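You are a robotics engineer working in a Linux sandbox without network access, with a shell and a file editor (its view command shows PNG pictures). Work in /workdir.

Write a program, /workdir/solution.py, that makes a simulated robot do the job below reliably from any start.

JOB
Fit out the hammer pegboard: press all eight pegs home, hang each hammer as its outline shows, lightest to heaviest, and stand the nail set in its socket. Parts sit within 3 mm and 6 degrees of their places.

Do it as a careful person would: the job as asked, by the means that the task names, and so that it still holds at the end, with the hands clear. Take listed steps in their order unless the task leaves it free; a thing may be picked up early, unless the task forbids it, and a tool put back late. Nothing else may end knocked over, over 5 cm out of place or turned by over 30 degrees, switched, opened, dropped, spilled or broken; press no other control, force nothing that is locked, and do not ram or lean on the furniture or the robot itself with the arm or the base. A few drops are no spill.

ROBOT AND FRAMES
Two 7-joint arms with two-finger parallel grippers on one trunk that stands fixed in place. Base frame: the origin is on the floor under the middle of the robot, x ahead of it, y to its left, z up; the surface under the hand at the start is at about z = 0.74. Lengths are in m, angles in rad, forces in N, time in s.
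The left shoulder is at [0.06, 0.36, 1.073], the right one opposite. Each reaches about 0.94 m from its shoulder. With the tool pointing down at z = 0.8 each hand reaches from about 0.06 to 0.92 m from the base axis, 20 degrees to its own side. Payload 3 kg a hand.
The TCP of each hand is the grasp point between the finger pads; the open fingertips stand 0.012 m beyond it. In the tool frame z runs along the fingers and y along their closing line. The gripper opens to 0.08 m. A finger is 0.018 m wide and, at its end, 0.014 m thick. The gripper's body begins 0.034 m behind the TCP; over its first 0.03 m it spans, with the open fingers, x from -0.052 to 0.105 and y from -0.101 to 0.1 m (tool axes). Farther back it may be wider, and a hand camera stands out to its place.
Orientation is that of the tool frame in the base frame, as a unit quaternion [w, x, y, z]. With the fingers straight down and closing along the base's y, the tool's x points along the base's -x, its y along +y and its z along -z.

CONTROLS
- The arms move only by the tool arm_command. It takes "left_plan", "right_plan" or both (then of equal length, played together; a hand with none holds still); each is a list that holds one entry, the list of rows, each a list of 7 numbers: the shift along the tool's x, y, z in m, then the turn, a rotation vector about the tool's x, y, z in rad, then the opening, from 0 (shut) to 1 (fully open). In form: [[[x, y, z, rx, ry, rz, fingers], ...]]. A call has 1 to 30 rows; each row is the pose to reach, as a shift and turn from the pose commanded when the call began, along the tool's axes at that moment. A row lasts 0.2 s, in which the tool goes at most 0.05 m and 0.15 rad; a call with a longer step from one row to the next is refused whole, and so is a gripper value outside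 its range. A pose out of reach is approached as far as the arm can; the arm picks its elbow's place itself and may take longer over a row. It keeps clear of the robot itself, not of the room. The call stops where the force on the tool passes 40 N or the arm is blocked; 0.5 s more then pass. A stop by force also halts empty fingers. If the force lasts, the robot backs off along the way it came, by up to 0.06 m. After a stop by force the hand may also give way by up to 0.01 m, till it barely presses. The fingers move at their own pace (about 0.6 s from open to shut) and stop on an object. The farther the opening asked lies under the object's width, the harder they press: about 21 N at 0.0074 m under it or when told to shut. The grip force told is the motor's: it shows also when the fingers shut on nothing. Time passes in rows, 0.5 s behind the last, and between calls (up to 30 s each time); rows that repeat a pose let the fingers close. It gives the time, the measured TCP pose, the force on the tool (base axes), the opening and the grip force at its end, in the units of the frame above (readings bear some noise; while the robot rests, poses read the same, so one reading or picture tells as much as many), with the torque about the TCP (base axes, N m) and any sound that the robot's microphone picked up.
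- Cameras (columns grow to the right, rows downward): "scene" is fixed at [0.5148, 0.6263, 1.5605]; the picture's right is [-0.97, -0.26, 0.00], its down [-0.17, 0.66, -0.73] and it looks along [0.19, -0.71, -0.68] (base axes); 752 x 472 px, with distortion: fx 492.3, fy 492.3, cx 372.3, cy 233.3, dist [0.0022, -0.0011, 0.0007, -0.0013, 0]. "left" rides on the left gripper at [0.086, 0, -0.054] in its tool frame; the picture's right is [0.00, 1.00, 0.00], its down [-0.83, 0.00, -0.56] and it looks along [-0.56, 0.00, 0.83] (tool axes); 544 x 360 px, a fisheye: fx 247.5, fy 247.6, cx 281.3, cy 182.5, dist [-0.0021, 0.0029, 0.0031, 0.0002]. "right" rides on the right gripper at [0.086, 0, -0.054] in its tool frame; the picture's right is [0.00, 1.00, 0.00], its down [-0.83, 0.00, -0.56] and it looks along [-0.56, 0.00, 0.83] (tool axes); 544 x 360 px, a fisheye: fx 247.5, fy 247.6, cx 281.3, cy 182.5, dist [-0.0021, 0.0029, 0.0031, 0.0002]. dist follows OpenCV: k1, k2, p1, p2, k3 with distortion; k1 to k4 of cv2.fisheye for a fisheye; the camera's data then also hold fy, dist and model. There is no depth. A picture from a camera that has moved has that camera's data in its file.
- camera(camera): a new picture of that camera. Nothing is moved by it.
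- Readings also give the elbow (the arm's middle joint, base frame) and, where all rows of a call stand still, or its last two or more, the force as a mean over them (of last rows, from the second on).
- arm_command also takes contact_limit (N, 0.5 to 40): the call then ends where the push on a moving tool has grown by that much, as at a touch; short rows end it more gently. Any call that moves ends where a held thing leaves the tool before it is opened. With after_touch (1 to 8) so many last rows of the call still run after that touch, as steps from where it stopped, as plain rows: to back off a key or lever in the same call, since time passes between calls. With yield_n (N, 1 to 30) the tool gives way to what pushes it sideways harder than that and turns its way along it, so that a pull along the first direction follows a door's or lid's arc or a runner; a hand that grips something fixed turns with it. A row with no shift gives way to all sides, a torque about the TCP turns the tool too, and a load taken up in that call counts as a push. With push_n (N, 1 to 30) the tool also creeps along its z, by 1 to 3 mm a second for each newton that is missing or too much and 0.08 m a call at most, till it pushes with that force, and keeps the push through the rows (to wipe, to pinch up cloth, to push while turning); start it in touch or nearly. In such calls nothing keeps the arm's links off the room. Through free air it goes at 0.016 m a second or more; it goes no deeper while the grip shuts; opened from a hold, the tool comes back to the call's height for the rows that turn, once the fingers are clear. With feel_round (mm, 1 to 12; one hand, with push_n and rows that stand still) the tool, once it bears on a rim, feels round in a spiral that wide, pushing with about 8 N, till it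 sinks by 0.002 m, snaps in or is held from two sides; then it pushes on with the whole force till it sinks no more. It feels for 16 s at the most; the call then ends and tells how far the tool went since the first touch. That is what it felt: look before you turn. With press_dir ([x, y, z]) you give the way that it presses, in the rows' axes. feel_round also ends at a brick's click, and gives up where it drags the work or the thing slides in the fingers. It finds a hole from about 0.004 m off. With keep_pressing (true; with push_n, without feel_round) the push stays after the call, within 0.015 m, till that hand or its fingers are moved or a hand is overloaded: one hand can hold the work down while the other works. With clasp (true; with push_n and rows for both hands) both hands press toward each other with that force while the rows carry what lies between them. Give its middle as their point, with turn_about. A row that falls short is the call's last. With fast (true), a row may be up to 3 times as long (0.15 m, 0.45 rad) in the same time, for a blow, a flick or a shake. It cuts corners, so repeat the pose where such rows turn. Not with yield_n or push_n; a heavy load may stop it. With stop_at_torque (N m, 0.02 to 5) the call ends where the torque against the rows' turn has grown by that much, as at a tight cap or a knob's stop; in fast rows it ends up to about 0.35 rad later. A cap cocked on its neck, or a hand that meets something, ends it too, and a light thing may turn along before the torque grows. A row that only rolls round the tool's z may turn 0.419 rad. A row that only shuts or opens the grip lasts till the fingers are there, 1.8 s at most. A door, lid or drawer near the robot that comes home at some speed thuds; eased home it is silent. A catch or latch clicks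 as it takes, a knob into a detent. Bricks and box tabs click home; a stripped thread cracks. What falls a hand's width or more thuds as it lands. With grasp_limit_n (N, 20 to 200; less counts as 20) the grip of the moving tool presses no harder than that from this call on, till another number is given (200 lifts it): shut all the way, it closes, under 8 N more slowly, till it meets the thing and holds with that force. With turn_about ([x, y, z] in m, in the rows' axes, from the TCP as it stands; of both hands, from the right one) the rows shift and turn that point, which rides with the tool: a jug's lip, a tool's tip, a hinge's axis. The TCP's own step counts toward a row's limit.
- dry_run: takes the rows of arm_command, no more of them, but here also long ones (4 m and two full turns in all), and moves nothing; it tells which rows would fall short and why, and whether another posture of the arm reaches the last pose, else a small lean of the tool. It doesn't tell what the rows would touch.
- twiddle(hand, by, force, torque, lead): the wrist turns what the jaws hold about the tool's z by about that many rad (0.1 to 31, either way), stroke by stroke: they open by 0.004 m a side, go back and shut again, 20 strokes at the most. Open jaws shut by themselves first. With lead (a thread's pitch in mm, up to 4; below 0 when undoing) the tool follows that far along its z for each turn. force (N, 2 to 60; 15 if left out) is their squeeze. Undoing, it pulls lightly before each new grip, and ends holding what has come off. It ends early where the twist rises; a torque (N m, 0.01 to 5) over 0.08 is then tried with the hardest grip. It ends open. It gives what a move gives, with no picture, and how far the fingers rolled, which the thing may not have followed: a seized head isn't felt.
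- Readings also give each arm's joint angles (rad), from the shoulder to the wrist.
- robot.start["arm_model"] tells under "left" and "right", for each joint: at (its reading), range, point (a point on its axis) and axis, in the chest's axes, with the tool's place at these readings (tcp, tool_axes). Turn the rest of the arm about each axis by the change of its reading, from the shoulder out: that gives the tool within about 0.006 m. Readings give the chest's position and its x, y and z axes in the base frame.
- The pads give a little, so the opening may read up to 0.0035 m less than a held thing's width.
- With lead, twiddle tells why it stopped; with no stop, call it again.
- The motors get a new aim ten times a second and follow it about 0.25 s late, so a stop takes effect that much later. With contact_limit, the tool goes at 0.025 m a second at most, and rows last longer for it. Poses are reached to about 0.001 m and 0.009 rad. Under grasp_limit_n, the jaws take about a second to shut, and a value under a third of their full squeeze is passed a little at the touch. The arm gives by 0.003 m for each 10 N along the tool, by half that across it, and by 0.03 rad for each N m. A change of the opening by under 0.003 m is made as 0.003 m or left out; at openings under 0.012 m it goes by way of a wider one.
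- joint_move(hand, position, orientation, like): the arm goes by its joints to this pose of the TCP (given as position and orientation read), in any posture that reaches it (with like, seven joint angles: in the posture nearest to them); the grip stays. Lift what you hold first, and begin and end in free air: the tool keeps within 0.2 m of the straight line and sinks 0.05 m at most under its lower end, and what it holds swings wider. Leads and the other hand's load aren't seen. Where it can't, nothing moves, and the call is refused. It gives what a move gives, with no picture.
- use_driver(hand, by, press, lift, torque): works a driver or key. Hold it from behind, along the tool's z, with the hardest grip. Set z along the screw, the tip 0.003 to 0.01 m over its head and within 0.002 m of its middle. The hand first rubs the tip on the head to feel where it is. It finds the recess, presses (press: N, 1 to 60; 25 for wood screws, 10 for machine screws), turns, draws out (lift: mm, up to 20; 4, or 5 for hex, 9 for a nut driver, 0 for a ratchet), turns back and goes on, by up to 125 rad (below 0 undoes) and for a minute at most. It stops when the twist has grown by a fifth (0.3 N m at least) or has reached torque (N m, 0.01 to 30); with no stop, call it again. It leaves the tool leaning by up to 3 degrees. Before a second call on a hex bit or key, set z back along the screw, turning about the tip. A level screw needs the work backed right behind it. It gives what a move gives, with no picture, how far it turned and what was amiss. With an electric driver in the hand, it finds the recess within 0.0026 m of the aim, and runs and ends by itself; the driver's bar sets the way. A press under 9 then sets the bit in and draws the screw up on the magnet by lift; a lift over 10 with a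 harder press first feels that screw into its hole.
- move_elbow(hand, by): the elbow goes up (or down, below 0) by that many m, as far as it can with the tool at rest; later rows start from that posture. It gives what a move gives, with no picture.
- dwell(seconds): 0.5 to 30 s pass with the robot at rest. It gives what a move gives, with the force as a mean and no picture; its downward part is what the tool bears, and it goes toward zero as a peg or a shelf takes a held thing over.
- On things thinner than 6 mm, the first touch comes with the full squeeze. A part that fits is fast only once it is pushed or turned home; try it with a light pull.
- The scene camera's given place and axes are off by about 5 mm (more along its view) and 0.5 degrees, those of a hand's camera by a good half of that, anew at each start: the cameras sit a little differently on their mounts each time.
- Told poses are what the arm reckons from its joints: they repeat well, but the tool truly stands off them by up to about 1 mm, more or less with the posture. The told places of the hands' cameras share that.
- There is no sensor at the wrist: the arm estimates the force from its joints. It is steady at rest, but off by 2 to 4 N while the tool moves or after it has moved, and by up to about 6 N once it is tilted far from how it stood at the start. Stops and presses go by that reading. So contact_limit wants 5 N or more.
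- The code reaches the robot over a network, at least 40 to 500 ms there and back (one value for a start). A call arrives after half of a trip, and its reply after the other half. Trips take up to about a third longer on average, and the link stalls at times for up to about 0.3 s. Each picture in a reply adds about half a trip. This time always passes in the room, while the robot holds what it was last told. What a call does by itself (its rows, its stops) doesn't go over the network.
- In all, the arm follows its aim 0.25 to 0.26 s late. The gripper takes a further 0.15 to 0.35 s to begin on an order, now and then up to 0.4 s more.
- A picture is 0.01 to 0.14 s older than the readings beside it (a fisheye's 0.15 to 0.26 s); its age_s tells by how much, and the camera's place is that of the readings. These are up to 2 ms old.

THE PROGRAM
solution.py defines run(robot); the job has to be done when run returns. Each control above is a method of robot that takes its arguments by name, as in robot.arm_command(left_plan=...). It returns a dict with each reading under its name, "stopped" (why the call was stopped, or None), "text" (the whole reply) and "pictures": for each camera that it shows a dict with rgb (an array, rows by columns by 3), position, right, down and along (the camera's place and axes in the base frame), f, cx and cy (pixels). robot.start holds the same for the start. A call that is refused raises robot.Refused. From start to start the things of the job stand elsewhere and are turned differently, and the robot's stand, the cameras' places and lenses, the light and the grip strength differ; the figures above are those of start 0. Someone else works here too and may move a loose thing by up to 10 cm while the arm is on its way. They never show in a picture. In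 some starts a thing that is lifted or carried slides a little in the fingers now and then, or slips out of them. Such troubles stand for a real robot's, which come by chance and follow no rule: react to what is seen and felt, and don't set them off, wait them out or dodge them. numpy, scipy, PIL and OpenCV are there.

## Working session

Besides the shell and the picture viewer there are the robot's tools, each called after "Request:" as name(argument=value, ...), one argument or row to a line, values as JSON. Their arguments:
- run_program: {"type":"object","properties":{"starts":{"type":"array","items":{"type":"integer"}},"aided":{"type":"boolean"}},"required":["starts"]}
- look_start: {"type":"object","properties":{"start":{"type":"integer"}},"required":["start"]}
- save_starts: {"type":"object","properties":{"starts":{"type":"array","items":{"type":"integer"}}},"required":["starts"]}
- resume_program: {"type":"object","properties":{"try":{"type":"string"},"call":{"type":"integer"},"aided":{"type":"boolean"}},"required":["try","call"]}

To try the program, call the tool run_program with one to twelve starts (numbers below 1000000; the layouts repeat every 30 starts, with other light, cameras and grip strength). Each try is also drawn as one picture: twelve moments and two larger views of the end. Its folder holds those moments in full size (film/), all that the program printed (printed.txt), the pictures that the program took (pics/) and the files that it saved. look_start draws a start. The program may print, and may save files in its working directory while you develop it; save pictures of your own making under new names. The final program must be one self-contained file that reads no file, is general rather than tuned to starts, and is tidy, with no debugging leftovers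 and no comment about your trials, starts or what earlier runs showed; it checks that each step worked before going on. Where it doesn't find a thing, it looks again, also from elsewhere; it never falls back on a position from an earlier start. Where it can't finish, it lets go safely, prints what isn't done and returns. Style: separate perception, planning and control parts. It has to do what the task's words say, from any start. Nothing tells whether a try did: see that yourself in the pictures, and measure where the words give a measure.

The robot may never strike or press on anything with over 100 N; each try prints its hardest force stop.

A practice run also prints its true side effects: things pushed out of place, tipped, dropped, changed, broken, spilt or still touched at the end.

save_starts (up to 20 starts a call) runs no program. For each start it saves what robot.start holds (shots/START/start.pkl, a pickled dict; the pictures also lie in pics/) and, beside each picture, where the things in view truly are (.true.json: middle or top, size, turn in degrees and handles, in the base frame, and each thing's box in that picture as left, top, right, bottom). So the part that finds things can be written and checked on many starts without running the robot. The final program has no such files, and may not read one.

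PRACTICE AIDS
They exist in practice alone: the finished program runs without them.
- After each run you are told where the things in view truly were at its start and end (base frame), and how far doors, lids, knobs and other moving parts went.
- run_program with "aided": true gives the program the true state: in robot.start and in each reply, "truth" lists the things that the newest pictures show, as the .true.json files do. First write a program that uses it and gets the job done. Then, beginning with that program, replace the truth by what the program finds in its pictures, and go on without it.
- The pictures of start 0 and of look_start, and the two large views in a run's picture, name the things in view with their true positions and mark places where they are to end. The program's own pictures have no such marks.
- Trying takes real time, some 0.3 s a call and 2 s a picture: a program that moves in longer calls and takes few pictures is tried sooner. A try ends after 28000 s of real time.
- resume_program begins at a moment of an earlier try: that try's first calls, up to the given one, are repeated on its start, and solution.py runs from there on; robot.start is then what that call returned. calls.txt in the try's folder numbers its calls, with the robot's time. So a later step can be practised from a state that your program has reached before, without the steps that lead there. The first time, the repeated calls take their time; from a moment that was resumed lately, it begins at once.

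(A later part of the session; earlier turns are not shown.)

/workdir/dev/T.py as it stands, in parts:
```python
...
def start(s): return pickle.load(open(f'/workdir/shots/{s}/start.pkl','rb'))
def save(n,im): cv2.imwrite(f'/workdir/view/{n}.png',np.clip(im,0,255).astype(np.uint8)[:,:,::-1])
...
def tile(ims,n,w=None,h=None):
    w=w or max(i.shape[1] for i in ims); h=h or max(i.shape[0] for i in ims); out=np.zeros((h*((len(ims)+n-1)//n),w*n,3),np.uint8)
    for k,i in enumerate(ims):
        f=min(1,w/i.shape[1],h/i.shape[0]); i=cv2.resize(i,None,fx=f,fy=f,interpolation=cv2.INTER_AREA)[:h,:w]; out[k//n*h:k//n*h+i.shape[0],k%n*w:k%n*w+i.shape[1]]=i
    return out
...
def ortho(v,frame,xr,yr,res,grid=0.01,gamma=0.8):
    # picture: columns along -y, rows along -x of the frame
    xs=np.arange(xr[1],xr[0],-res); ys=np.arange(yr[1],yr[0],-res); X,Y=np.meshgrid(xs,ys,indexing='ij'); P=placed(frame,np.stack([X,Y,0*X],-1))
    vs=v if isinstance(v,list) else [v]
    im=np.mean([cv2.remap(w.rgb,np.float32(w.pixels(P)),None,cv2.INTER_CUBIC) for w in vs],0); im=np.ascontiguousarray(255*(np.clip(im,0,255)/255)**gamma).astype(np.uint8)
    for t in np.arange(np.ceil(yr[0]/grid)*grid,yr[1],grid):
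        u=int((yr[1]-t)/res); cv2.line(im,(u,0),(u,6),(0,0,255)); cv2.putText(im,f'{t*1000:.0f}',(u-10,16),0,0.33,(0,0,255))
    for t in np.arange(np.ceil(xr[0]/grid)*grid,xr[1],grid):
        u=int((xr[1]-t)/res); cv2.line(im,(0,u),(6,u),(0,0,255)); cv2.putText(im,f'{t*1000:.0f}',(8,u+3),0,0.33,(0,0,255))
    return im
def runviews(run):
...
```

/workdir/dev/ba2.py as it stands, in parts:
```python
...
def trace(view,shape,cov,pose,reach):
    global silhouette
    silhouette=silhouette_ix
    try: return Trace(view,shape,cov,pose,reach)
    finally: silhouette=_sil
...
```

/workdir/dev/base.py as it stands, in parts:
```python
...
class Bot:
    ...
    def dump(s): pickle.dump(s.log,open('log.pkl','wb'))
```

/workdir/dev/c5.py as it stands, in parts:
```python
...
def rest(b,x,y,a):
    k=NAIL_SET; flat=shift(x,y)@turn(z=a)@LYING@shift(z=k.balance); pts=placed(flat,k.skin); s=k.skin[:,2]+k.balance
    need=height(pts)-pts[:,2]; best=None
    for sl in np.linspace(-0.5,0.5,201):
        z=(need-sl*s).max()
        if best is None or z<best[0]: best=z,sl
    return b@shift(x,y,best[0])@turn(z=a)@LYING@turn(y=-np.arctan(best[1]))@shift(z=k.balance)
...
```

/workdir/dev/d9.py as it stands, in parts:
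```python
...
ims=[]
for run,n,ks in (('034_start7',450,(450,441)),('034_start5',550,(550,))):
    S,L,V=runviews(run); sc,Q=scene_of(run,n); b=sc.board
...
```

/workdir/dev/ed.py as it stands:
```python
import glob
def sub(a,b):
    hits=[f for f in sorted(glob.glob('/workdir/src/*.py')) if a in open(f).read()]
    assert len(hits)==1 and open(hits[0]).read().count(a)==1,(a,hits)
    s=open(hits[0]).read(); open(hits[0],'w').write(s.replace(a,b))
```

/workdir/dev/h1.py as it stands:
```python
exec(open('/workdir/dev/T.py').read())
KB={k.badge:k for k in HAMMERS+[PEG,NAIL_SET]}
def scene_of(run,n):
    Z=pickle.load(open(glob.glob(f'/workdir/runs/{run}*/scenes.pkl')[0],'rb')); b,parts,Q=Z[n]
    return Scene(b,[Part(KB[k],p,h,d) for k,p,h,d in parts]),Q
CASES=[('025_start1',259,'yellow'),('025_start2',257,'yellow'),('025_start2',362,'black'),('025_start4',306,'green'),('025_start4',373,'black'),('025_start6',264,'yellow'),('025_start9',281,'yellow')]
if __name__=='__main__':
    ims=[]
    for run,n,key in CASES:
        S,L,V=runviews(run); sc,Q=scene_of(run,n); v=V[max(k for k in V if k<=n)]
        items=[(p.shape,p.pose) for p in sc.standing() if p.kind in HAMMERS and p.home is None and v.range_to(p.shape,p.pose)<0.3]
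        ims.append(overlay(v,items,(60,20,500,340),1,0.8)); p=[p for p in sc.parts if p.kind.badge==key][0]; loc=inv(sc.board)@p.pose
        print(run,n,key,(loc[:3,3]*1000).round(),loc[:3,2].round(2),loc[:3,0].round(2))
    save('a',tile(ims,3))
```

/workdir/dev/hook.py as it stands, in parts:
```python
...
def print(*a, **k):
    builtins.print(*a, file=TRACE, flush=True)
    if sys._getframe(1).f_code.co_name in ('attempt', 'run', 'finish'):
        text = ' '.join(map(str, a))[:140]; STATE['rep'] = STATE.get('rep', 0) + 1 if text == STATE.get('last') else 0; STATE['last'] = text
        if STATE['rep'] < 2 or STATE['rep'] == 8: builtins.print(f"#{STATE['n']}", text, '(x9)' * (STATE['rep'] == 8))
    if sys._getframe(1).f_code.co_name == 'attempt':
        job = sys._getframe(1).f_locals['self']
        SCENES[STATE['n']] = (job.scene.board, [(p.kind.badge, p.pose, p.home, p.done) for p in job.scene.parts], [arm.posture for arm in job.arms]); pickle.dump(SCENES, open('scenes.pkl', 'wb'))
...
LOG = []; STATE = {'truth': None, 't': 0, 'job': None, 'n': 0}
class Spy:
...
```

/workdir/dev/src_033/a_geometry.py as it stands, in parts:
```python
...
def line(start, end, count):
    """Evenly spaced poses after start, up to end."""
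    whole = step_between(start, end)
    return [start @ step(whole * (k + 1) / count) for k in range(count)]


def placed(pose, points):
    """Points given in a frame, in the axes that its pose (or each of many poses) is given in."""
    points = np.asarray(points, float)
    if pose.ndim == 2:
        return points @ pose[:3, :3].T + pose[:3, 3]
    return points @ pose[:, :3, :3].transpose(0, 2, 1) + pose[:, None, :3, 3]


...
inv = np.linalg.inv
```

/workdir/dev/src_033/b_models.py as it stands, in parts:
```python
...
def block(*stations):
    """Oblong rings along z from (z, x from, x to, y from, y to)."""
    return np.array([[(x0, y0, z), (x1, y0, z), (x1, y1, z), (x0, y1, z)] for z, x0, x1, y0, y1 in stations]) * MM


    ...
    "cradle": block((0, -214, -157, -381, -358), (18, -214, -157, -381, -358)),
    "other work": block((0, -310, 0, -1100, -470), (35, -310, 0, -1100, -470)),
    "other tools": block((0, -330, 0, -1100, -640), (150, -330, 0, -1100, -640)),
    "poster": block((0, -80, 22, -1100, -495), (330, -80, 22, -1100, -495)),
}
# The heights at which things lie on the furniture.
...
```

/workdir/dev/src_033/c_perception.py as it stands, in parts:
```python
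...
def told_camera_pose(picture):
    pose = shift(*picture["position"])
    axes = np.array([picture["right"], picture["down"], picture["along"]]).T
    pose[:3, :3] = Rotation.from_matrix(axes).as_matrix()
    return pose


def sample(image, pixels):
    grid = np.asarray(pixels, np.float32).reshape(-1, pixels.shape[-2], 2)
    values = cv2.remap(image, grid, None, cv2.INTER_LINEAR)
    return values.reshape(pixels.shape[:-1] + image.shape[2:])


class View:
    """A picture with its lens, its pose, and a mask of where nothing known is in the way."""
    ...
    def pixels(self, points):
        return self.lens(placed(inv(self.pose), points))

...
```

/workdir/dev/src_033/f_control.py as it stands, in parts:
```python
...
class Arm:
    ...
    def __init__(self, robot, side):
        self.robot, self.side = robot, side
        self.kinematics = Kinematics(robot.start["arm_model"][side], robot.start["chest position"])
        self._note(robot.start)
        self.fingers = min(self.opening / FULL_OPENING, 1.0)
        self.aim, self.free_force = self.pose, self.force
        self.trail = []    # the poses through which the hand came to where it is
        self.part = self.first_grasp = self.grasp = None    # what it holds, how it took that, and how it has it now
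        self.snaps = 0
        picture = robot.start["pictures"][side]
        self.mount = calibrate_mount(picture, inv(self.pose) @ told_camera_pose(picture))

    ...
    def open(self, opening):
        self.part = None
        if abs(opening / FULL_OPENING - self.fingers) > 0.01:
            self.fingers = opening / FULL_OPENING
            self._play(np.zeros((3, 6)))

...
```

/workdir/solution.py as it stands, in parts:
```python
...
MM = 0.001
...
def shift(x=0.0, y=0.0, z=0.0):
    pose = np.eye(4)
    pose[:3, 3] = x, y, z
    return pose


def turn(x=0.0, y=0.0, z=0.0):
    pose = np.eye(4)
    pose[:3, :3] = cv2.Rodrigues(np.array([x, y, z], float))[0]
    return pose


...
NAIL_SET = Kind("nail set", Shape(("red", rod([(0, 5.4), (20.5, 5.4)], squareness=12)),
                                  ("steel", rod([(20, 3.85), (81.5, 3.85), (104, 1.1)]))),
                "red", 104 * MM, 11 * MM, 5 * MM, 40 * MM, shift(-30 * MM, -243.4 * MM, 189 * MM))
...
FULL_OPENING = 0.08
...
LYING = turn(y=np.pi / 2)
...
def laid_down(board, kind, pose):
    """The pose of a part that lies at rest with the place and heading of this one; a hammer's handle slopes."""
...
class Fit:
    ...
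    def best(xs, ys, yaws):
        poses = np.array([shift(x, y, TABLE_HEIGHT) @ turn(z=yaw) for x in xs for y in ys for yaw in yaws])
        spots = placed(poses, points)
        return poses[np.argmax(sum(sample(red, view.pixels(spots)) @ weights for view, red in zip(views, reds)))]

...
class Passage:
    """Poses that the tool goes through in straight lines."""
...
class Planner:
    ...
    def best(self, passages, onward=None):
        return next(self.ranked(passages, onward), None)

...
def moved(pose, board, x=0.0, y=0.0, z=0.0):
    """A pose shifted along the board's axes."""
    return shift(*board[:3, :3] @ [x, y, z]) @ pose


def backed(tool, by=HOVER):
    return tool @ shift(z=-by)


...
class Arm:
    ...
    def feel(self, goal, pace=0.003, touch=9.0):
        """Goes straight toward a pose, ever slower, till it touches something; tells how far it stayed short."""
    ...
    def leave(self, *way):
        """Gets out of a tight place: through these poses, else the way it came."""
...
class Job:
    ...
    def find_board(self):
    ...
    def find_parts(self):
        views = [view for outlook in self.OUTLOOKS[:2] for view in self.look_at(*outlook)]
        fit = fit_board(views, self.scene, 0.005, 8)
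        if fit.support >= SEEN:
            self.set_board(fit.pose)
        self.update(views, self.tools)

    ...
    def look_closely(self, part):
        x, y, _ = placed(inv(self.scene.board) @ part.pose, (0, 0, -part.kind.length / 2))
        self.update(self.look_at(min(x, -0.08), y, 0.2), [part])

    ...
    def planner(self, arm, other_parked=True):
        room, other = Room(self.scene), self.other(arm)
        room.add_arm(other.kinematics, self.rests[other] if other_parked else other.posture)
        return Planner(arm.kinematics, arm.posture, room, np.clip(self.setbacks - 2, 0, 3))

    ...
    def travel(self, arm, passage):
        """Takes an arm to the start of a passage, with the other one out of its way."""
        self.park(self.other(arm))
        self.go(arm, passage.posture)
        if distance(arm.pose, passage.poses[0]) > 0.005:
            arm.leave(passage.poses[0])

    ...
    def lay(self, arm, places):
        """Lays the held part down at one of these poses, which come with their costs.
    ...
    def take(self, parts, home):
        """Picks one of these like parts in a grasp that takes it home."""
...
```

View /workdir/view/a.png

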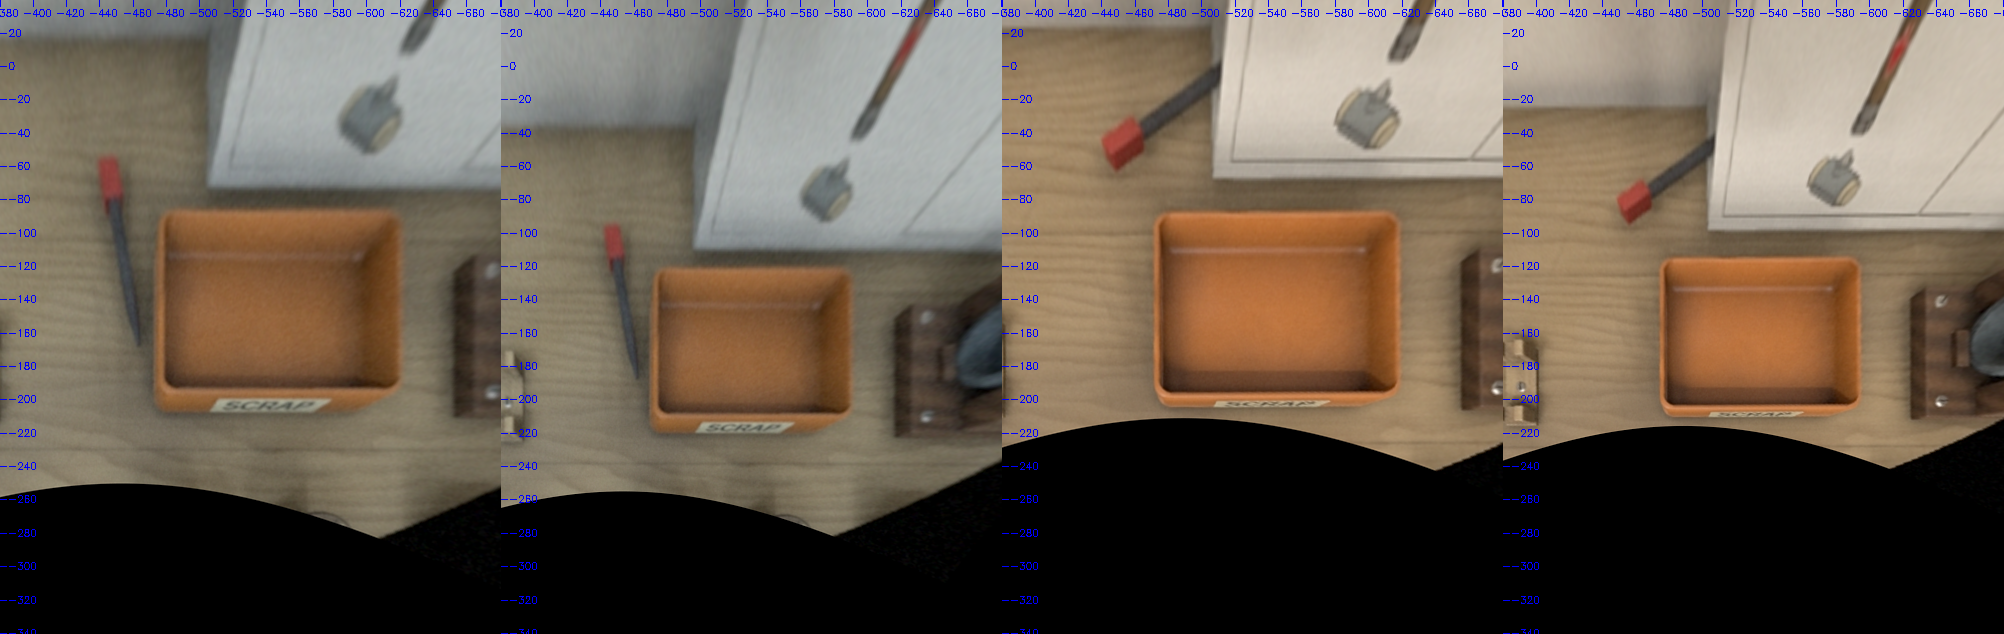

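```bash
cd /workdir && export OMP_NUM_THREADS=1; cat dev/c6.py; cat dev/c5.py; grep -n "no grasp" runs/032_start15/printed.txt runs/031_*/printed.txt runs/032_*/printed.txt | grep x9 | cut -c1-100
```

```text
# plans for saved scenes:  RUN:CALL ...
exec(open('/workdir/dev/h1.py').read().split('CASES=')[0])
for a in sys.argv[1:]:
    run,n,*key=a.split(':'); Z=pickle.load(open(glob.glob(f'/workdir/runs/{run}*/scenes.pkl')[0],'rb')); n=min(Z,key=lambda k:abs(k-int(n)))
    sc,Q=scene_of(run,n); S,L=pickle.load(open(glob.glob(f'/workdir/runs/{run}*/log.pkl')[0],'rb')); b=sc.board
    K={h:Kinematics(S['arm_model'][h],S['chest position']) for h in('left','right')}; PK={h:rest_posture(K[h],np.array(S[h+'_joint angles'])) for h in K}
    part=[p for p in sc.parts if p.kind.badge==(key or ['red'])[0]][0]; P={}
    for h in K:
        r=Room(sc); g='left' if h=='right' else 'right'; r.add_arm(K[g],PK[g]); P[h]=Planner(K[h],PK[h],r)
    loc=inv(b)@part.pose; t=time.time(); print(run,n,'top',(loc[:3,3]*1000).round(),'tip',(placed(loc,(0,0,-part.kind.length))*1000).round())
    f=plan_fetch(P,[part],part.kind.home,b); r=None if f else plan_relay(P,part,sc); t1=time.time()
    d=None if f or r else best_choice(P,sliding_passages(part,b,Room(sc)))
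    show=lambda c: c and f'{c[0]} cost {c[1].cost:.1f} o{c[1].opening*1000:.0f} grasp {(c[1].grasp[:3,3]*1000).round()} stroke {((c[1].poses[-1]-c[1].poses[1])[:3,3]*1000).round()} grips {c[1].grips}'
    print('   fetch',show(f),'relay',show(r),'slide',show(d),f'{t1-t:.0f}s {time.time()-t1:.0f}s')
# offline: physically resting poses of the nail set about the cradle or the board; which plan exists?
exec(open('/workdir/dev/z2.py').read().split('def sim(a)')[0])
def height(P):
    x,y=P[...,0]*1000,P[...,1]*1000; h=np.zeros(x.shape); ins=(abs(y+370)<11)&(x>-214)&(x<-158)
    blk=ins&((x>-170)|(x<-202)); h[ins]=5; h[blk]=np.where(abs(y+370)<4.5,11.5,17.5)[blk]; return h/1000
def rest(b,x,y,a):
    k=NAIL_SET; flat=shift(x,y)@turn(z=a)@LYING@shift(z=k.balance); pts=placed(flat,k.skin); s=k.skin[:,2]+k.balance
    need=height(pts)-pts[:,2]; best=None
    for sl in np.linspace(-0.5,0.5,201):
        z=(need-sl*s).max()
        if best is None or z<best[0]: best=z,sl
    return b@shift(x,y,best[0])@turn(z=a)@LYING@turn(y=-np.arctan(best[1]))@shift(z=k.balance)
def sim(a):
    mode,seed=a; rng=np.random.default_rng(seed); s=seed%30
    sc,part,home,planners=setup(s,'nail',rng); b=sc.board; t0=time.time(); part.pose=None; room=Room(sc)
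    while True:
        if mode=='cradle': pose=rest(b,rng.uniform(-0.24,-0.13),rng.uniform(-0.41,-0.33),rng.uniform(-np.pi,np.pi) if seed%2 else rng.normal(0,0.4))
        else: pose=rest(b,rng.uniform(-0.09,-0.005),rng.uniform(-0.36,-0.12),rng.uniform(-np.pi,np.pi))
        l=placed(inv(b)@pose,part.kind.skin)
        if abs(pose[2,2])<0.35 and (mode=='cradle' or room.gaps(placed(pose,part.kind.skin)[None])[0]>0): break
    part.pose=pose; loc=inv(b)@pose; c=placed(loc,(0,0,-part.kind.balance))
    o=f'{mode} {seed} ({c[0]*1000:.0f},{c[1]*1000:.0f},{c[2]*1000:.0f}) {np.degrees(np.arctan2(loc[1,2],loc[0,2])):.0f}/{np.degrees(np.arcsin(loc[2,2])):.0f}:'
    for _ in range(5):
        if plan_fetch(planners(),[part],home,b): o+=' fetch'; break
        if plan_relay(planners(),part,sc): o+=' relay'; break
        slides=sliding_passages(part,b,Room(sc)); d=best_choice(planners(),slides)
        if not d:
            if best_choice(planners(),freeing_passages(part,b)): o+=' free'; break
            d=best_choice(planners(),[replace(x,carried=None) for x in slides if x.grips]); o+=' blind'*bool(d)
        if not d: o+=' NONE'; break
        new=d[1].poses[-1]@inv(d[1].grasp); o+=f' {"drag" if d[1].grips else "rake"}{distance(new,part.pose)*1000:.0f}'
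        if not d[1].grips:   # an off-centre push mostly turns it
            new=pushed(part,d[1])
        l=inv(b)@new@shift(z=-part.kind.balance); part.pose=rest(b,l[0,3],l[1,3],np.arctan2(l[1,2],l[0,2]))
    else: o+=' NONE'
    return o+f' {time.time()-t0:.0f}s'
def pushed(part,p):
    k=part.kind; pose=part.pose; tips=np.vstack(fingers(FINGER_SKIN,p.opening)); path=line(p.poses[1],p.poses[-1],120); way=(p.poses[-1]-p.poses[1])[:3,3]; way/=norm(way)
    for T in path:
        for _ in range(4):
            q=placed(inv(pose)@T,tips); hit=(np.hypot(q[:,0],q[:,1])<np.where(q[:,2]>-0.02,0.0065,0.005))&(q[:,2]<0)&(q[:,2]>-k.length)
            if not hit.any(): break
            s=q[hit,2]+k.balance; s=0 if s.min()<0<s.max() else s[np.argmin(abs(s))]
            n=np.cross([0,0,1],pose[:3,2]); n*=np.sign(n@way); f=0.0005/(1+s*s/0.028**2); c=placed(pose,(0,0,-k.balance))
            pose=shift(*c+f*n)@turn(z=f*np.cross(s*pose[:3,2],n)[2]/0.028**2)@shift(*-c)@pose
    return pose
if __name__=='__main__':
    from multiprocessing import Pool
    with Pool(2) as P: R=P.map(sim,[(sys.argv[1],k) for k in range(int(sys.argv[2]))],1)
    from collections import Counter
    print(Counter(' '.join(w.rstrip('0123456789') for w in r.split(':')[1].split()[:-1]) for r in R))
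    print(' | '.join(r.split(' ',1)[1].rsplit(' ',1)[0].replace(' NONE','') for r in R if 'NONE' in r)); print('ok',np.mean(['NONE' not in r for r in R]),'max time',max(int(r.split()[-1][:-1]) for r in R))
runs/032_start15/printed.txt:7:#531 nail set: no grasp takes it home (x9)
runs/031_start24/printed.txt:4:#436 nail set: no grasp takes it home (x9)
runs/031_start27/printed.txt:4:#430 nail set: no grasp takes it home (x9)
runs/032_start15/printed.txt:7:#531 nail set: no grasp takes it home (x9)
runs/032_start17/printed.txt:9:#592 nail set: no grasp takes it home (x9)
```

```bash
cd /workdir && export OMP_NUM_THREADS=1; python3 - <<'E'
s=open('/workdir/dev/c5.py').read()
s=s.replace("""        else: pose=rest(""","""        elif mode=='tray':
            pose=rest(b,rng.uniform(-0.28,-0.01),rng.uniform(-0.49,-0.41),rng.uniform(-np.pi,np.pi)); x,y,z=placed(inv(b)@pose,part.kind.skin).T*1000
            if ((x>20)|((x>-208)&(x<-110)&(y<-472))|((x<-262)&(y<-465))|((x>-72)&(x<-62)&(y<-505))).any(): continue
            break
        else: pose=rest(""")
open('/workdir/dev/c5.py','w').write(s)
E
timeout 570 python3 dev/c5.py tray 40 | cut -c1-1200
```

```text
Counter({'NONE': 14, 'relay': 9, 'fetch': 9, 'drag relay': 2, 'rake fetch': 2, 'rake rake NONE': 1, 'rake relay': 1, 'drag fetch': 1, 'rake NONE': 1})
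0 (-60,-490,5) 129/1: | 3 (-82,-481,5) -39/1: | 5 (-104,-471,5) -23/1: | 9 (-56,-411,5) 102/1: | 12 (-167,-454,5) -11/1: | 14 (-81,-458,5) 3/1: | 15 (-187,-453,5) 171/1: | 19 (-29,-455,5) -33/1: rake40 rake70 | 20 (-207,-466,5) -154/1: | 22 (-33,-459,5) -113/1: | 27 (-35,-466,5) -52/1: | 28 (-23,-447,5) 103/1: | 33 (-62,-469,5) -74/1: | 34 (-34,-436,5) 94/1: | 37 (-51,-434,5) -92/1: | 38 (-146,-455,5) -6/1: rake40
ok 0.6 max time 48
```

```bash
cd /workdir && export OMP_NUM_THREADS=1; cat > dev/d10.py <<'E'
exec(open('/workdir/dev/h1.py').read().split('CASES=')[0])
run='034_start7'; S,L,V=runviews(run); sc,Q=scene_of(run,450); b=sc.board
p=S['pictures']['scene']; vs=[View(p,told_camera_pose(p))]
c=[(k,(inv(b)@v.pose)[:3,3]) for k,v in V.items()]
def ok(v): 
    u=v.pixels(placed(b,np.array([(-0.07,-0.505,0.01),(-0.04,-0.505,0.15)]))); return (sample(np.uint8(v.free>v.fingers),u[None])>0).all()
ks=[k for k,pos in c if pos[1]>-0.38 and ok(V[k])]; print(ks); vs+=[V[k] for k in ks[-2:]]
ims=[]
for v in vs:
    # the plane y=-0.505: columns along +x, rows down z
    xs=np.arange(-0.14,0.05,0.0006); zs=np.arange(0.34,-0.02,-0.0006); X,Z=np.meshgrid(xs,zs); P=placed(b,np.stack([X,0*X-0.505,Z],-1))
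    im=np.ascontiguousarray(np.uint8(255*(np.clip(cv2.remap(v.rgb,np.float32(v.pixels(P)),None,cv2.INTER_CUBIC),0,255)/255)**0.8))
    for t in np.arange(-0.12,0.05,0.04): u=int((t+0.14)/0.0006); im[::6,u]=(0,0,255); cv2.putText(im,f'{t*1000:.0f}',(u-10,12),0,0.35,(0,0,255))
    for t in np.arange(0,0.34,0.05): u=int((0.34-t)/0.0006); im[u,::6]=(0,0,255); cv2.putText(im,f'{t*1000:.0f}',(2,u),0,0.35,(0,0,255))
    ims.append(im)
save('a',tile(ims,3))
E
python3 dev/d10.py
```

```text
[2, 4, 15, 381, 462, 486, 498]
```

View /workdir/view/a.png

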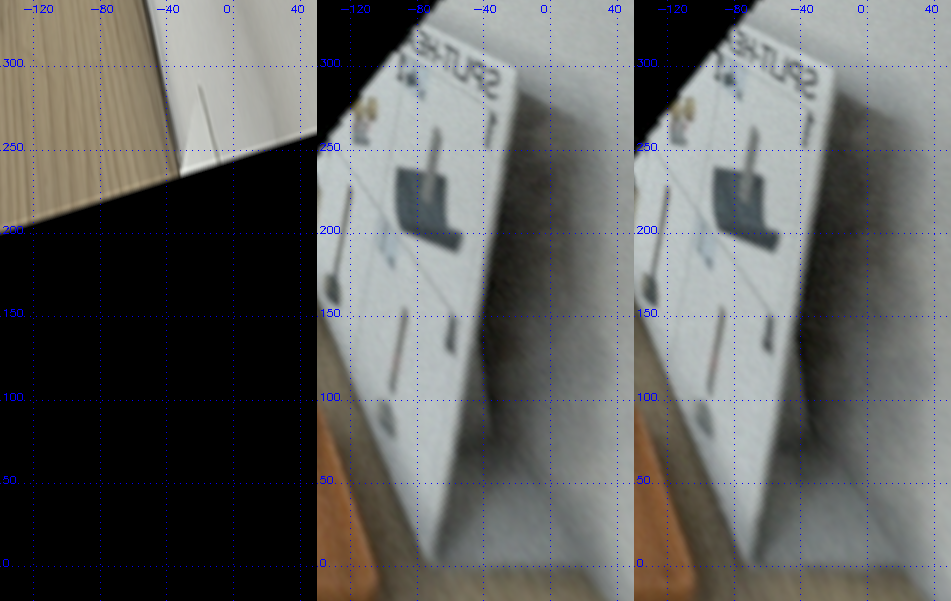

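```bash
cd /workdir && export OMP_NUM_THREADS=1; python3 - <<'E'
exec(open('/workdir/dev/ed.py').read())
sub('''    "other work": block((0, -310, 0, -1100, -470), (35, -310, 0, -1100, -470)),
''','''    "other work": block((0, -325, -105, -1100, -470), (32, -325, -105, -1100, -470)),
''')
sub('''    "poster": block((0, -80, 22, -1100, -495), (330, -80, 22, -1100, -495)),
''','''    "poster's foot": block((0, -75, 22, -1100, -502), (45, -75, 22, -1100, -502)),
    "poster": block((0, -66, 22, -1100, -502), (330, -66, 22, -1100, -502)),
''')
E
timeout 570 python3 dev/c5.py tray 40 | cut -c1-1200; python3 dev/c6.py 034_start5:550 034_start6:390 034_start7:450 032_start15:531
```

```text
Counter({'NONE': 10, 'relay': 10, 'fetch': 10, 'rake relay': 3, 'drag relay': 2, 'rake NONE': 2, 'rake fetch': 1, 'rake rake fetch': 1, 'drag fetch': 1})
0 (-60,-490,5) 129/1: | 3 (-82,-481,5) -39/1: | 5 (-104,-471,5) -23/1: | 12 (-167,-454,5) -11/1: | 14 (-81,-458,5) 3/1: | 15 (-187,-453,5) 171/1: | 20 (-207,-466,5) -154/1: | 22 (-33,-459,5) -113/1: | 27 (-35,-466,5) -52/1: rake40 | 28 (-23,-447,5) 103/1: | 33 (-62,-469,5) -74/1: | 38 (-146,-455,5) -6/1: rake40
ok 0.7 max time 44
034_start5 550 top [ -58. -445.    5.] tip [   3. -529.    5.]
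   fetch None relay None slide None 7s 1s
034_start6 390 top [ -41. -432.    5.] tip [  12. -521.    5.]
   fetch None relay None slide None 6s 1s
034_start7 450 top [ -68. -445.    5.] tip [-170. -463.    5.]
   fetch None relay None slide right cost 6.2 o11 grasp [-12.  -8.  10.] stroke [-65.  27.   0.] grips False 7s 1s
032_start15 531 top [-132. -473.    5.] tip [-234. -453.    5.]
   fetch None relay None slide None 8s 1s
```

```bash
cd /workdir && for p in 018 020 024 027 030 033; do for d in runs/${p}_*; do s=$(grep -v "calls\|^#[0-9]* Done" $d/printed.txt | sed 's/^#[0-9]* //' | cut -c1-70 | uniq | head -5 | tr '\n' '|'); [ -n "$s" ] && echo "$(basename $d): $s"; done; done | cut -c1-260
```

```text
018_start1020: 12 oz straight claw hammer: it is not where it was|12 oz straight claw hammer: things lie otherwise than they did|12 oz straight claw hammer: no grasp takes it home|
018_start12259: 8 oz curved claw hammer: it doesn't show in the hand as it should|12 oz straight claw hammer: it doesn't show in the hand as it should|16 oz cross peen hammer: it doesn't show in the hand as it should|nail set: it doesn't show in the hand as it
018_start3063: 12 oz straight claw hammer: things lie otherwise than they did|
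018_start4085: 12 oz straight claw hammer: things lie otherwise than they did|
018_start6128: 12 oz straight claw hammer: things lie otherwise than they did|nail set: things lie otherwise than they did|
018_start7149: 8 oz curved claw hammer: it is not where it was|
018_start8171: 12 oz straight claw hammer: things lie otherwise than they did|
018_start9193: nail set: things lie otherwise than they did|
020_start14622: 12 oz straight claw hammer: it doesn't sit right|
020_start15735: 4 oz tack hammer: no grasp takes it home|
020_start16850: 12 oz straight claw hammer: things lie otherwise than they did|12 oz straight claw hammer: no grasp takes it home|12 oz straight claw hammer: things lie otherwise than they did|12 oz straight claw hammer: no grasp takes it home|12 oz straight c
020_start17961: 16 oz cross peen hammer: it doesn't sit right|nail set: it slipped out of the fingers|nail set: no grasp takes it home|Not done: nail set.|
024_start34128: 16 oz cross peen hammer: it doesn't sit right |
024_start36200: nail set: it slipped out of the fingers |nail set: no grasp takes it home |
027_start40020: nail set: it slipped out of the fingers |
027_start51251: peg 1 from the left: it isn't at its place |peg 1 from the left: the right hand fell short of its aim (stopped in |peg 1 from the left: no grasp takes it home |peg 1 from the left: it is nowhere to be seen |peg 1 from the left: it is not where 
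030_start53023: nail set: it slipped out of the fingers |nail set: things lie otherwise than they did |nail set: no grasp takes it home |nail set: no grasp takes it home (x9)|Not done: nail set. |
030_start55065: peg 7 from the left: things lie otherwise than they did |
030_start57107: nail set: it slipped out of the fingers |nail set: no grasp takes it home |nail set: no grasp takes it home (x9)|Not done: nail set. |
030_start60170: nail set: things lie otherwise than they did |
030_start63233: peg 2 from the left: things lie otherwise than they did |8 oz curved claw hammer: it doesn't sit right |
```

```bash
cd /workdir && cat > dev/d11.py <<'E'
import re,glob,pickle,numpy as np
for f in sorted(glob.glob('/workdir/runs/0[123]*/trace.txt')):
    L=[l for l in open(f).read().split('\n') if l.startswith('  #') or 'slipped out' in l]
    for i,l in enumerate(L):
        if 'slipped out' in l:
            o=[]
            for x in L[max(0,i-9):i]:
                m=re.match(r'  #(\d+) t=(\d+) (\w+) (\w) \[(.*?)\] F.* o(\S+)',x)
                if m: o.append((m.group(3)[0],int(m.group(2)),np.array(m.group(5).split(),float).round().astype(int).tolist(),float(m.group(6))))
            k=max([j for j,x in enumerate(o[:-1]) if x[3]>15]+[-1]); o=o[k+1:]
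            print(f.split('/')[-2],l[:8],' '.join(f'{a}{t-o[0][1]}s:z{p[2]}:o{w}' for a,t,p,w in o))
E
python3 dev/d11.py
```

```text
020_start17961 nail set a0s:z762:o10.6 a1s:z772:o10.6 a2s:z782:o10.6 a5s:z842:o10.6 j7s:z876:o10.6 j10s:z908:o10.6 j12s:z947:o10.6 j14s:z975:o0.0
022_start0 peg 4 fr a0s:z875:o0.0 j2s:z960:o0.0
022_start0 nail set a0s:z842:o0.0 j2s:z912:o0.0
022_start10 peg 7 fr a0s:z986:o0.0 j1s:z993:o0.0
022_start10 peg 8 fr a0s:z969:o0.0 j1s:z993:o0.0
022_start10 nail set a0s:z842:o0.0 j2s:z875:o0.0
022_start10 nail set a0s:z909:o0.0 j2s:z948:o0.0
022_start3 peg 8 fr a0s:z940:o0.0 j2s:z968:o0.0
022_start3 nail set a0s:z841:o0.0 j2s:z874:o0.0
022_start7 peg 1 fr a0s:z961:o0.0 j2s:z1006:o0.0
022_start7 peg 8 fr a0s:z968:o0.0 j2s:z992:o0.0
022_start7 nail set a0s:z874:o0.0 j2s:z908:o0.0
023_start0 peg 4 fr a0s:z875:o0.0 j2s:z960:o0.0
023_start0 peg 8 fr a0s:z876:o0.0 j2s:z900:o0.0
023_start0 nail set a0s:z971:o0.0 j2s:z974:o0.0
023_start0 nail set a0s:z946:o0.0 j2s:z974:o0.0
023_start11 peg 3 fr a0s:z876:o0.0 j2s:z926:o0.0
023_start11 peg 8 fr a0s:z876:o0.0 j1s:z924:o0.0
023_start11 nail set a0s:z842:o0.0 j2s:z911:o0.0
023_start11 nail set a0s:z933:o0.0 j1s:z960:o0.0
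023_start13 peg 1 fr a0s:z981:o0.0 j2s:z1002:o0.0
023_start13 peg 8 fr a0s:z874:o0.0 j2s:z908:o0.0
023_start13 nail set a0s:z947:o0.0 j1s:z975:o0.0
023_start13 nail set a0s:z865:o0.0 j2s:z894:o0.0
023_start5 peg 5 fr a0s:z912:o0.0 j2s:z939:o0.0
023_start5 peg 8 fr a0s:z876:o0.0 j2s:z911:o0.0
023_start5 nail set a0s:z946:o0.0 j1s:z974:o0.0
023_start5 nail set a0s:z970:o0.0 j1s:z974:o0.0
023_start7 peg 1 fr a0s:z946:o0.0 j2s:z987:o0.0
023_start7 nail set a0s:z942:o0.0 j2s:z975:o0.0
023_start7 nail set a0s:z903:o0.0 j1s:z942:o0.0
024_start36200 nail set a0s:z761:o10.3 a2s:z772:o10.3 a3s:z782:o10.3 a5s:z817:o0.0
025_start1 4 oz tac a0s:z950:o0.0 j2s:z974:o0.0
025_start1 8 oz cur a0s:z837:o0.0 j2s:z946:o0.0
025_start2 4 oz tac a0s:z955:o0.0 j2s:z976:o0.0
025_start2 12 oz st a0s:z964:o0.0 j2s:z975:o0.0
025_start4 8 oz cur a0s:z962:o0.0 j1s:z976:o0.0
025_start4 12 oz st a0s:z924:o0.0 j1s:z966:o0.0
025_start6 4 oz tac a0s:z951:o0.0 j2s:z975:o0.0
025_start6 16 oz cr a0s:z935:o0.0 j2s:z975:o0.0
025_start8 8 oz cur a0s:z918:o0.0 j2s:z968:o0.0
025_start8 16 oz cr a0s:z837:o0.0 j2s:z898:o0.0
025_start9 4 oz tac a0s:z965:o0.0 j2s:z982:o0.0
025_start9 8 oz cur a0s:z854:o0.0 j2s:z931:o0.0
026_start1 4 oz tac a0s:z950:o0.0 j2s:z974:o0.0
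026_start1 8 oz cur a0s:z858:o0.0 j2s:z932:o0.0
026_start10 8 oz cur a0s:z974:o0.0 j2s:z978:o0.0
026_start10 16 oz cr a0s:z838:o0.0 j2s:z911:o0.0
026_start2 4 oz tac a0s:z955:o0.0 j2s:z976:o0.0
026_start2 12 oz st a0s:z966:o0.0 j2s:z974:o0.0
026_start2 12 oz st a0s:z794:o0.0
026_start2 12 oz st a0s:z793:o0.0
026_start4 8 oz cur a0s:z961:o0.0 j1s:z974:o0.0
026_start4 12 oz st a0s:z943:o0.0 j2s:z981:o0.0
026_start4 nail set a0s:z764:o10.3 a1s:z773:o10.3 a2s:z783:o10.3 a4s:z844:o10.3 j6s:z883:o2.3
026_start6 4 oz tac a0s:z950:o0.0 j2s:z974:o0.0
026_start6 16 oz cr a0s:z919:o0.0 j2s:z951:o0.0
026_start9 4 oz tac a0s:z964:o0.0 j2s:z980:o0.0
026_start9 8 oz cur a0s:z855:o0.0 j2s:z930:o0.0
027_start40020 nail set a0s:z762:o10.3 a1s:z772:o10.3 a3s:z782:o10.3 a5s:z841:o10.3 j8s:z911:o10.3 j10s:z953:o10.3 j12s:z972:o10.3 j14s:z976:o0.0Traceback (most recent call last):
  File "/workdir/dev/d11.py", line 9, in <module>
    if m: o.append((m.group(3)[0],int(m.group(2)),np.array(m.group(5).split(),float).round().astype(int).tolist(),float(m.group(6))))
                                                                                                                  ~~~~~^^^^^^^^^^^^
ValueError: could not convert string to float: 'n'
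```

```bash
cd /workdir && sed -i "s/o(\\\\S+)',x)/o([0-9.]+)',x)/; s/F\.\* o/F\\\\[.*?\\\\] o/; s#runs/0\[123\]\*/#runs/03*/#" dev/d11.py && python3 dev/d11.py | cut -c1-200; grep -h "^fit_held red" runs/0{20,24,27,30,33}_*/trace.txt | sed 's/.*moved \[//; s/\].*//' | python3 -c "
import sys,numpy as np
A=np.array([[float(x) for x in l.split()] for l in sys.stdin]); print(len(A)); np.set_printoptions(precision=1,suppress=True); print(np.quantile(A,[0,.05,.25,.5,.75,.95,1],axis=0))"
```

```text
030_start53023 nail set a0s:z759:o10.2 a1s:z768:o10.2 a2s:z779:o10.2 a4s:z825:o0.0
030_start57107 nail set a0s:z758:o10.4 a1s:z768:o10.4 a2s:z778:o10.4 a4s:z839:o10.4 j6s:z873:o10.4 j8s:z907:o10.4 j10s:z912:o0.0
031_start25 nail set a0s:z758:o10.2 a1s:z768:o10.2 a2s:z777:o10.2 a4s:z837:o10.2 a8s:z855:o10.2 j10s:z876:o10.2 j11s:z887:o0.0
031_start26 nail set a0s:z755:o10.2 a1s:z766:o10.2 a2s:z775:o10.2 a5s:z836:o10.2 j7s:z859:o0.0
031_start26 nail set a0s:z759:o10.5 a1s:z768:o10.5 a2s:z779:o10.5 a4s:z839:o10.5 j6s:z875:o10.5 j8s:z912:o1.2
031_start29 nail set a0s:z759:o14.1 a1s:z769:o10.2 a3s:z778:o9.9 a4s:z806:o0.0
031_start29 nail set a0s:z758:o10.4 a1s:z769:o10.4 a2s:z778:o10.4 a3s:z806:o0.0
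031_start29 nail set a0s:z756:o10.2 a1s:z766:o10.2 a2s:z776:o10.2 a4s:z801:o0.0
031_start29 nail set a0s:z756:o6.6 a2s:z790:o0.0
032_start16 nail set a0s:z756:o10.1 a1s:z765:o10.1 a2s:z776:o10.1 a3s:z820:o0.0
034_start4 nail set a0s:z756:o10.3 a1s:z766:o10.3 a2s:z776:o10.3 a5s:z836:o10.3 j6s:z821:o10.3 j8s:z809:o0.0
034_start4 nail set a0s:z755:o10.3 a1s:z765:o10.3 a2s:z774:o10.3 a3s:z802:o0.0
034_start8 nail set a0s:z776:o10.4 a1s:z786:o10.4 a2s:z795:o10.4 a4s:z853:o0.0
034_start8 nail set a0s:z756:o10.4 a1s:z766:o10.4 a2s:z776:o10.4 a4s:z836:o10.4 j6s:z848:o0.0
034_start8 nail set a0s:z756:o10.4 a1s:z766:o10.4 a2s:z776:o10.4 a3s:z797:o0.0
034_start8 nail set a0s:z775:o10.4 a1s:z786:o10.4 a2s:z796:o10.4 a4s:z855:o10.4 j6s:z903:o10.4 j8s:z942:o10.4 j10s:z966:o10.4 j12s:z973:o10.4 j13s:z974:o0.0
58
[[-1.1 -0.2 -0.3 -0.3 -1.9  0. ]
 [-0.6 -0.1 -0.1 -0.2 -0.1 -0. ]
 [ 0.2  0.   0.3 -0.1  0.6  0. ]
 [ 0.9 -0.   0.8  0.   1.  -0. ]
 [ 1.6  0.1  1.2  0.1  1.3  0. ]
 [ 2.7  0.1  1.8  0.4  2.3  0. ]
 [ 3.5  0.2  2.3  0.5  3.5  0. ]]
```

```bash
cd /workdir && export OMP_NUM_THREADS=1; python3 dev/c6.py 031_start24:436 031_start27:430 032_start17:592; cat > dev/d12.py <<'E'
import re,glob,numpy as np,cv2,pickle
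im=np.full((460,760,3),255,np.uint8); px=lambda x,y:(int(100-y),int(50-x)); n=0
for r in ((-214,-157,-381,-358),(-208,-110,-595,-472),(-72,-66,-650,-505),(0,22,-277,90),(22,24,-650,90),(-266,-104,-55,55),(-45,0,-261,-227),(-320,-265,-640,-465),(-357,-355,-650,90)): cv2.rectangle(im,px(r[0],r[2]),px(r[1],r[3]),(150,150,150))
for f in sorted(glob.glob('/workdir/runs/03[124]*/trace.txt')):
    t=open(f).read(); b=np.array(re.findall(r'fit_board s=\S+ v=\S+ w=\S+ \[(.*?)\]',t)[1].split(),float); parts=re.split(r'DROP|slipped out',t)[1:]
    for k,s in enumerate(parts):
        m=re.search(r'update red .*truth \[(.*?)\] yaw (\S+) tilt (\S+)',s)
        if not m: continue
        c=np.array(m.group(1).split(),float)-b; a=np.radians(float(m.group(2))+90); d=52*np.array([np.cos(a),np.sin(a)]); n+=1
        bad=k==len(parts)-1 and 'Not done' in s; col=(0,0,255) if bad else (200,120,0)
        cv2.line(im,px(*(c[:2]-d)),px(*(c[:2]+d)),col,1+bad,cv2.LINE_AA); cv2.circle(im,px(*c[:2]),2,col,-1)
cv2.imwrite('/workdir/view/a.png',im); print(n)
E
python3 dev/d12.py
```

```text
031_start24 436 top [-12. -82.   5.] tip [-33.  19.   5.]
   fetch None relay None slide None 5s 1s
031_start27 430 top [ -58. -444.    5.] tip [-162. -452.    5.]
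   fetch None relay right cost 1.7 o35 grasp [-12.   0. -20.] stroke [ 0.  0. 80.] grips True slide None 8s 0s
032_start17 592 top [  23. -395.    5.] tip [  11. -499.    5.]
   fetch None relay None slide None 6s 2s
114
```

View /workdir/view/a.png

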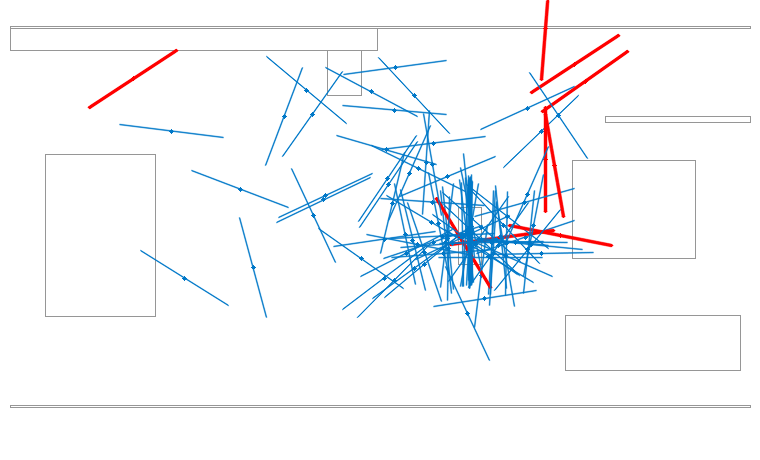

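```bash
cd /workdir && cat dev/resume.py; cat dev/mkx.sh; sed -n '1,/^def sim/p' dev/z2.py; sed -n '540,552p' runs/034_start5/calls.txt | cut -c1-150
```

```text
# ---------------- resume support ----------------
import glob
def true_part_pose(kind, t, board):
    P = kind.shape.points; c = (P.min(0) + P.max(0)) / 2
    if t['tilt'] < 45: return shift(*t['centre']) @ turn(z=np.radians(t['yaw'] + 90) * (kind is not PEG)) @ shift(*-c)
    return shift(*t['centre']) @ turn(z=np.radians(t['yaw'] + 90)) @ LYING @ turn(y=np.radians(t['tilt'] - 90)) @ shift(*-c)
def resumed_job(robot, run_name, call):
    S, L = pickle.load(open(glob.glob(f'/workdir/runs/{run_name}/log.pkl')[0], 'rb'))
    spy = Spy(robot); now = robot.start; spy.start = S
    job = Job(spy)
    pegs = np.array([t['centre'] for t in S['truth'] if 'peg' in t['name'] and 'board' not in t['name']])
    board = shift(pegs[:, 0].min() + 0.248, (pegs[:, 1].min() + pegs[:, 1].max()) / 2, 0.74); job.set_board(board)
    for arm in job.arms:
        arm._note(now); arm.aim = arm.pose; arm.fingers = min(arm.opening / FULL_OPENING, 1)
    known = {}
    for rep in [S] + [r for _, _, r in L[:call]]:
        for t in rep.get('truth') or []:
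            known[t['name']] = t
            if 'peg' in t['name'] and t['tilt'] > 80 and t['centre'][0] > board[0, 3] - 0.03:
                known[int(np.argmin(abs(HOLES[:, 1] + board[1, 3] - t['centre'][1])))] = t
    for k, peg in enumerate(job.pegs):
        if k in known: peg.home, peg.done, peg.pose = PEG_HOMES[k], True, board @ PEG_HOMES[k]
    for part in job.tools:
        t = next(t for n, t in known.items() if isinstance(n, str) and {'red': 'nail set'}.get(part.kind.badge, part.kind.badge) in n)
        part.pose = true_part_pose(part.kind, t, board)
        if t['tilt'] < 45: part.home, part.done = part.kind.home, True
    STATE['n'] = 0
    return job, spy
def finish(robot, S):
    pickle.dump((S, LOG), open('log.pkl', 'wb')); print('calls', STATE['n'], 't', STATE['t'], 'cpu', time.process_time())
def camera_passage(target, yaw, pitch, span, over, opening=FULL_OPENING):
    along = turn(z=yaw) @ turn(y=pitch)      # x axis: the view
    tilt = np.arctan2(0.56, 0.83)
    tool = along @ turn(y=np.pi / 2) @ turn(z=np.pi * over) @ turn(y=tilt)
    tool[:3, 3] = target - span * along[:3, 0] - tool[:3, :3] @ CAMERA_PLACE
    return Passage([tool], opening)
#!/bin/sh
cd /workdir; cat src/[a-z]_*.py dev/hook.py dev/resume.py dev/$1 > solution.py; python3 -m py_compile solution.py
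# offline: random lying poses of a dropped part; which plan exists?
src=open('/workdir/dev/q3.py').read().split('def sim')[0]; exec(src)
def setup(s,key,rng):
    S=start(s); K={h:Kinematics(S['arm_model'][h],S['chest position']) for h in('left','right')}
    PK={h:rest_posture(K[h],np.array(S[h+'_joint angles'])) for h in K}
    sc=true_scene(s); b=sc.board
    n=7 if key=='peg' else 8
    order=list(rng.permutation(8))
    for k in range(n): p=sc.parts[order[k]]; p.home=PEG_HOMES[k]; p.pose=b@p.home; p.done=True
    if key=='peg': part=sc.parts[order[n]]; home=PEG_HOMES[n]
    else:
        i=list(KINDS).index(key); part=sc.parts[8+i]; home=part.kind.home
        for p in sc.parts[8:8+i]: p.home=p.kind.home; p.pose=b@p.home; p.done=True
    part.pose=None; room=Room(sc); kind=part.kind
    while True:
        y=rng.uniform(-0.25,0.25) if key=='peg' else rng.uniform(-0.42,-0.15) if key=='nail' else home[1,3]+rng.uniform(-0.15,0.15)
        pose=laid_down(b,kind,b@shift(rng.uniform(-0.3,-0.005),y)@turn(z=rng.uniform(-np.pi,np.pi))@LYING@shift(z=kind.balance))
        pts=placed(pose,kind.skin); loc=placed(inv(b),pts)
        if room.gaps(pts[None])[0]>0 and np.ptp(top_under(loc))<0.005: break
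    part.pose=pose
    def planners():
        P={}
        for h in K:
            r=Room(sc); g='left' if h=='right' else 'right'; r.add_arm(K[g],PK[g]); P[h]=Planner(K[h],PK[h],r)
        return P
    return sc,part,home,planners
def sim(a):
540 1170.1 s joint_move
541 1173.0 s joint_move
542 1174.9 s joint_move
543 1176.5 s arm_command
544 1177.8 s dwell
545 1178.2 s camera
546 1197.3 s arm_command
547 1198.3 s joint_move
548 1199.9 s arm_command
549 1201.2 s dwell
550 1201.5 s camera
551 1219.5 s arm_command
552 1220.6 s joint_move
```

```bash
cd /workdir && cat > dev/x_pin.py <<'E'

def run(robot):
    STATE['truth'] = robot.start.get('truth'); spy = Spy(robot)
    job = Job(spy); part = job.nail_set
    def where():
        t = [t for t in STATE['truth'] if 'nail set' in t['name']][0]; return np.array(t['centre']) * 1000, t['yaw']
    try:
        job.find_board(); job.find_parts(); b = job.scene.board
        job.take([part], part.kind.home); arm = job.carrier
        job.lay(arm, [(shift(z=0.004) @ laid_down(b, NAIL_SET, b @ shift(-0.235, -0.385) @ LYING), 0)])
        job.look_closely(part)
        for depth, lean, roll, finger, heading, stroke, force in TESTS:
            c0, y0 = where(); p0 = part.pose
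            top = placed(part.pose, (0, 0, -depth * MM)); top[2] = 0.74 + (11 if depth < 20 else 9) * MM
            opening = FULL_OPENING if finger else 0.0
            tool = shift(*top) @ turn(z=heading) @ turn(y=np.pi - lean) @ shift(-9 * MM * (lean > 0), finger * MM, -12 * MM) @ turn(z=roll)
            way = np.r_[stroke, 0] * MM
            passage = job.planner(arm).best([Passage([backed(tool), tool, shift(*way) @ tool], opening, part, inv(part.pose) @ tool, None, grips=False)])
            if passage is None: builtins.print('no plan', depth, lean, finger); continue
            arm.open(opening); job.travel(arm, passage); arm.feel(moved(tool, b, z=0.008), 0.008, touch=15); f0 = arm.force
            arm.feel(moved(tool, b, z=-0.008), 0.002, touch=force); f1, z1 = arm.force, (arm.pose - tool)[2, 3]; s = arm.pose
            short = arm.feel(shift(*way) @ arm.aim, 0.004, touch=15); f2 = arm.force; went = (arm.pose - s)[:3, 3]
            arm.leave(moved(arm.aim, b, z=0.02), backed(moved(arm.aim, b, z=0.02)))
            part.pose = shift(*way) @ part.pose; arm.open(0.05); job.look_closely(part); c1, y1 = where()
            cap = (placed(part.pose, (0, 0, -depth * MM)) - placed(p0, (0, 0, -depth * MM))) * 1000
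            builtins.print(depth, lean, finger, f'dz{z1*1000:.1f} F', f1 - f0, f2 - f0, 'went', went * 1000, 'spot', cap[:2], 'mid', (c1 - c0)[:2], 'yaw', y0, y1)
    except Exception: traceback.print_exc(file=sys.stdout)
    pickle.dump((robot.start, LOG), open('log.pkl', 'wb'))
    print('calls', STATE['n'], 't', STATE['t'], 'cpu', time.process_time())
TESTS = [(10, 0, 0, 0, 0, (0, -25), 6), (10, 0, 0, 47, 0, (0, 25), 6), (10, 0.55, 0, 0, 0, (-15, -20), 6), (10, 0.8, np.pi, -47, 0, (15, 20), 6),
         (50, 0, 0, 0, 0, (-25, 0), 6), (50, 0.55, 0, 47, 0, (20, 0), 6), (50, 0, 0, 47, 0, (0, -25), 6), (50, 0.55, 0, 0, 0, (0, 25), 6), (10, 0.3, 0, 47, 0.8, (0, -20), 9)]
E
cat src/[a-z]_*.py dev/hook.py dev/x_pin.py > solution.py
```

```text
(no output)
```

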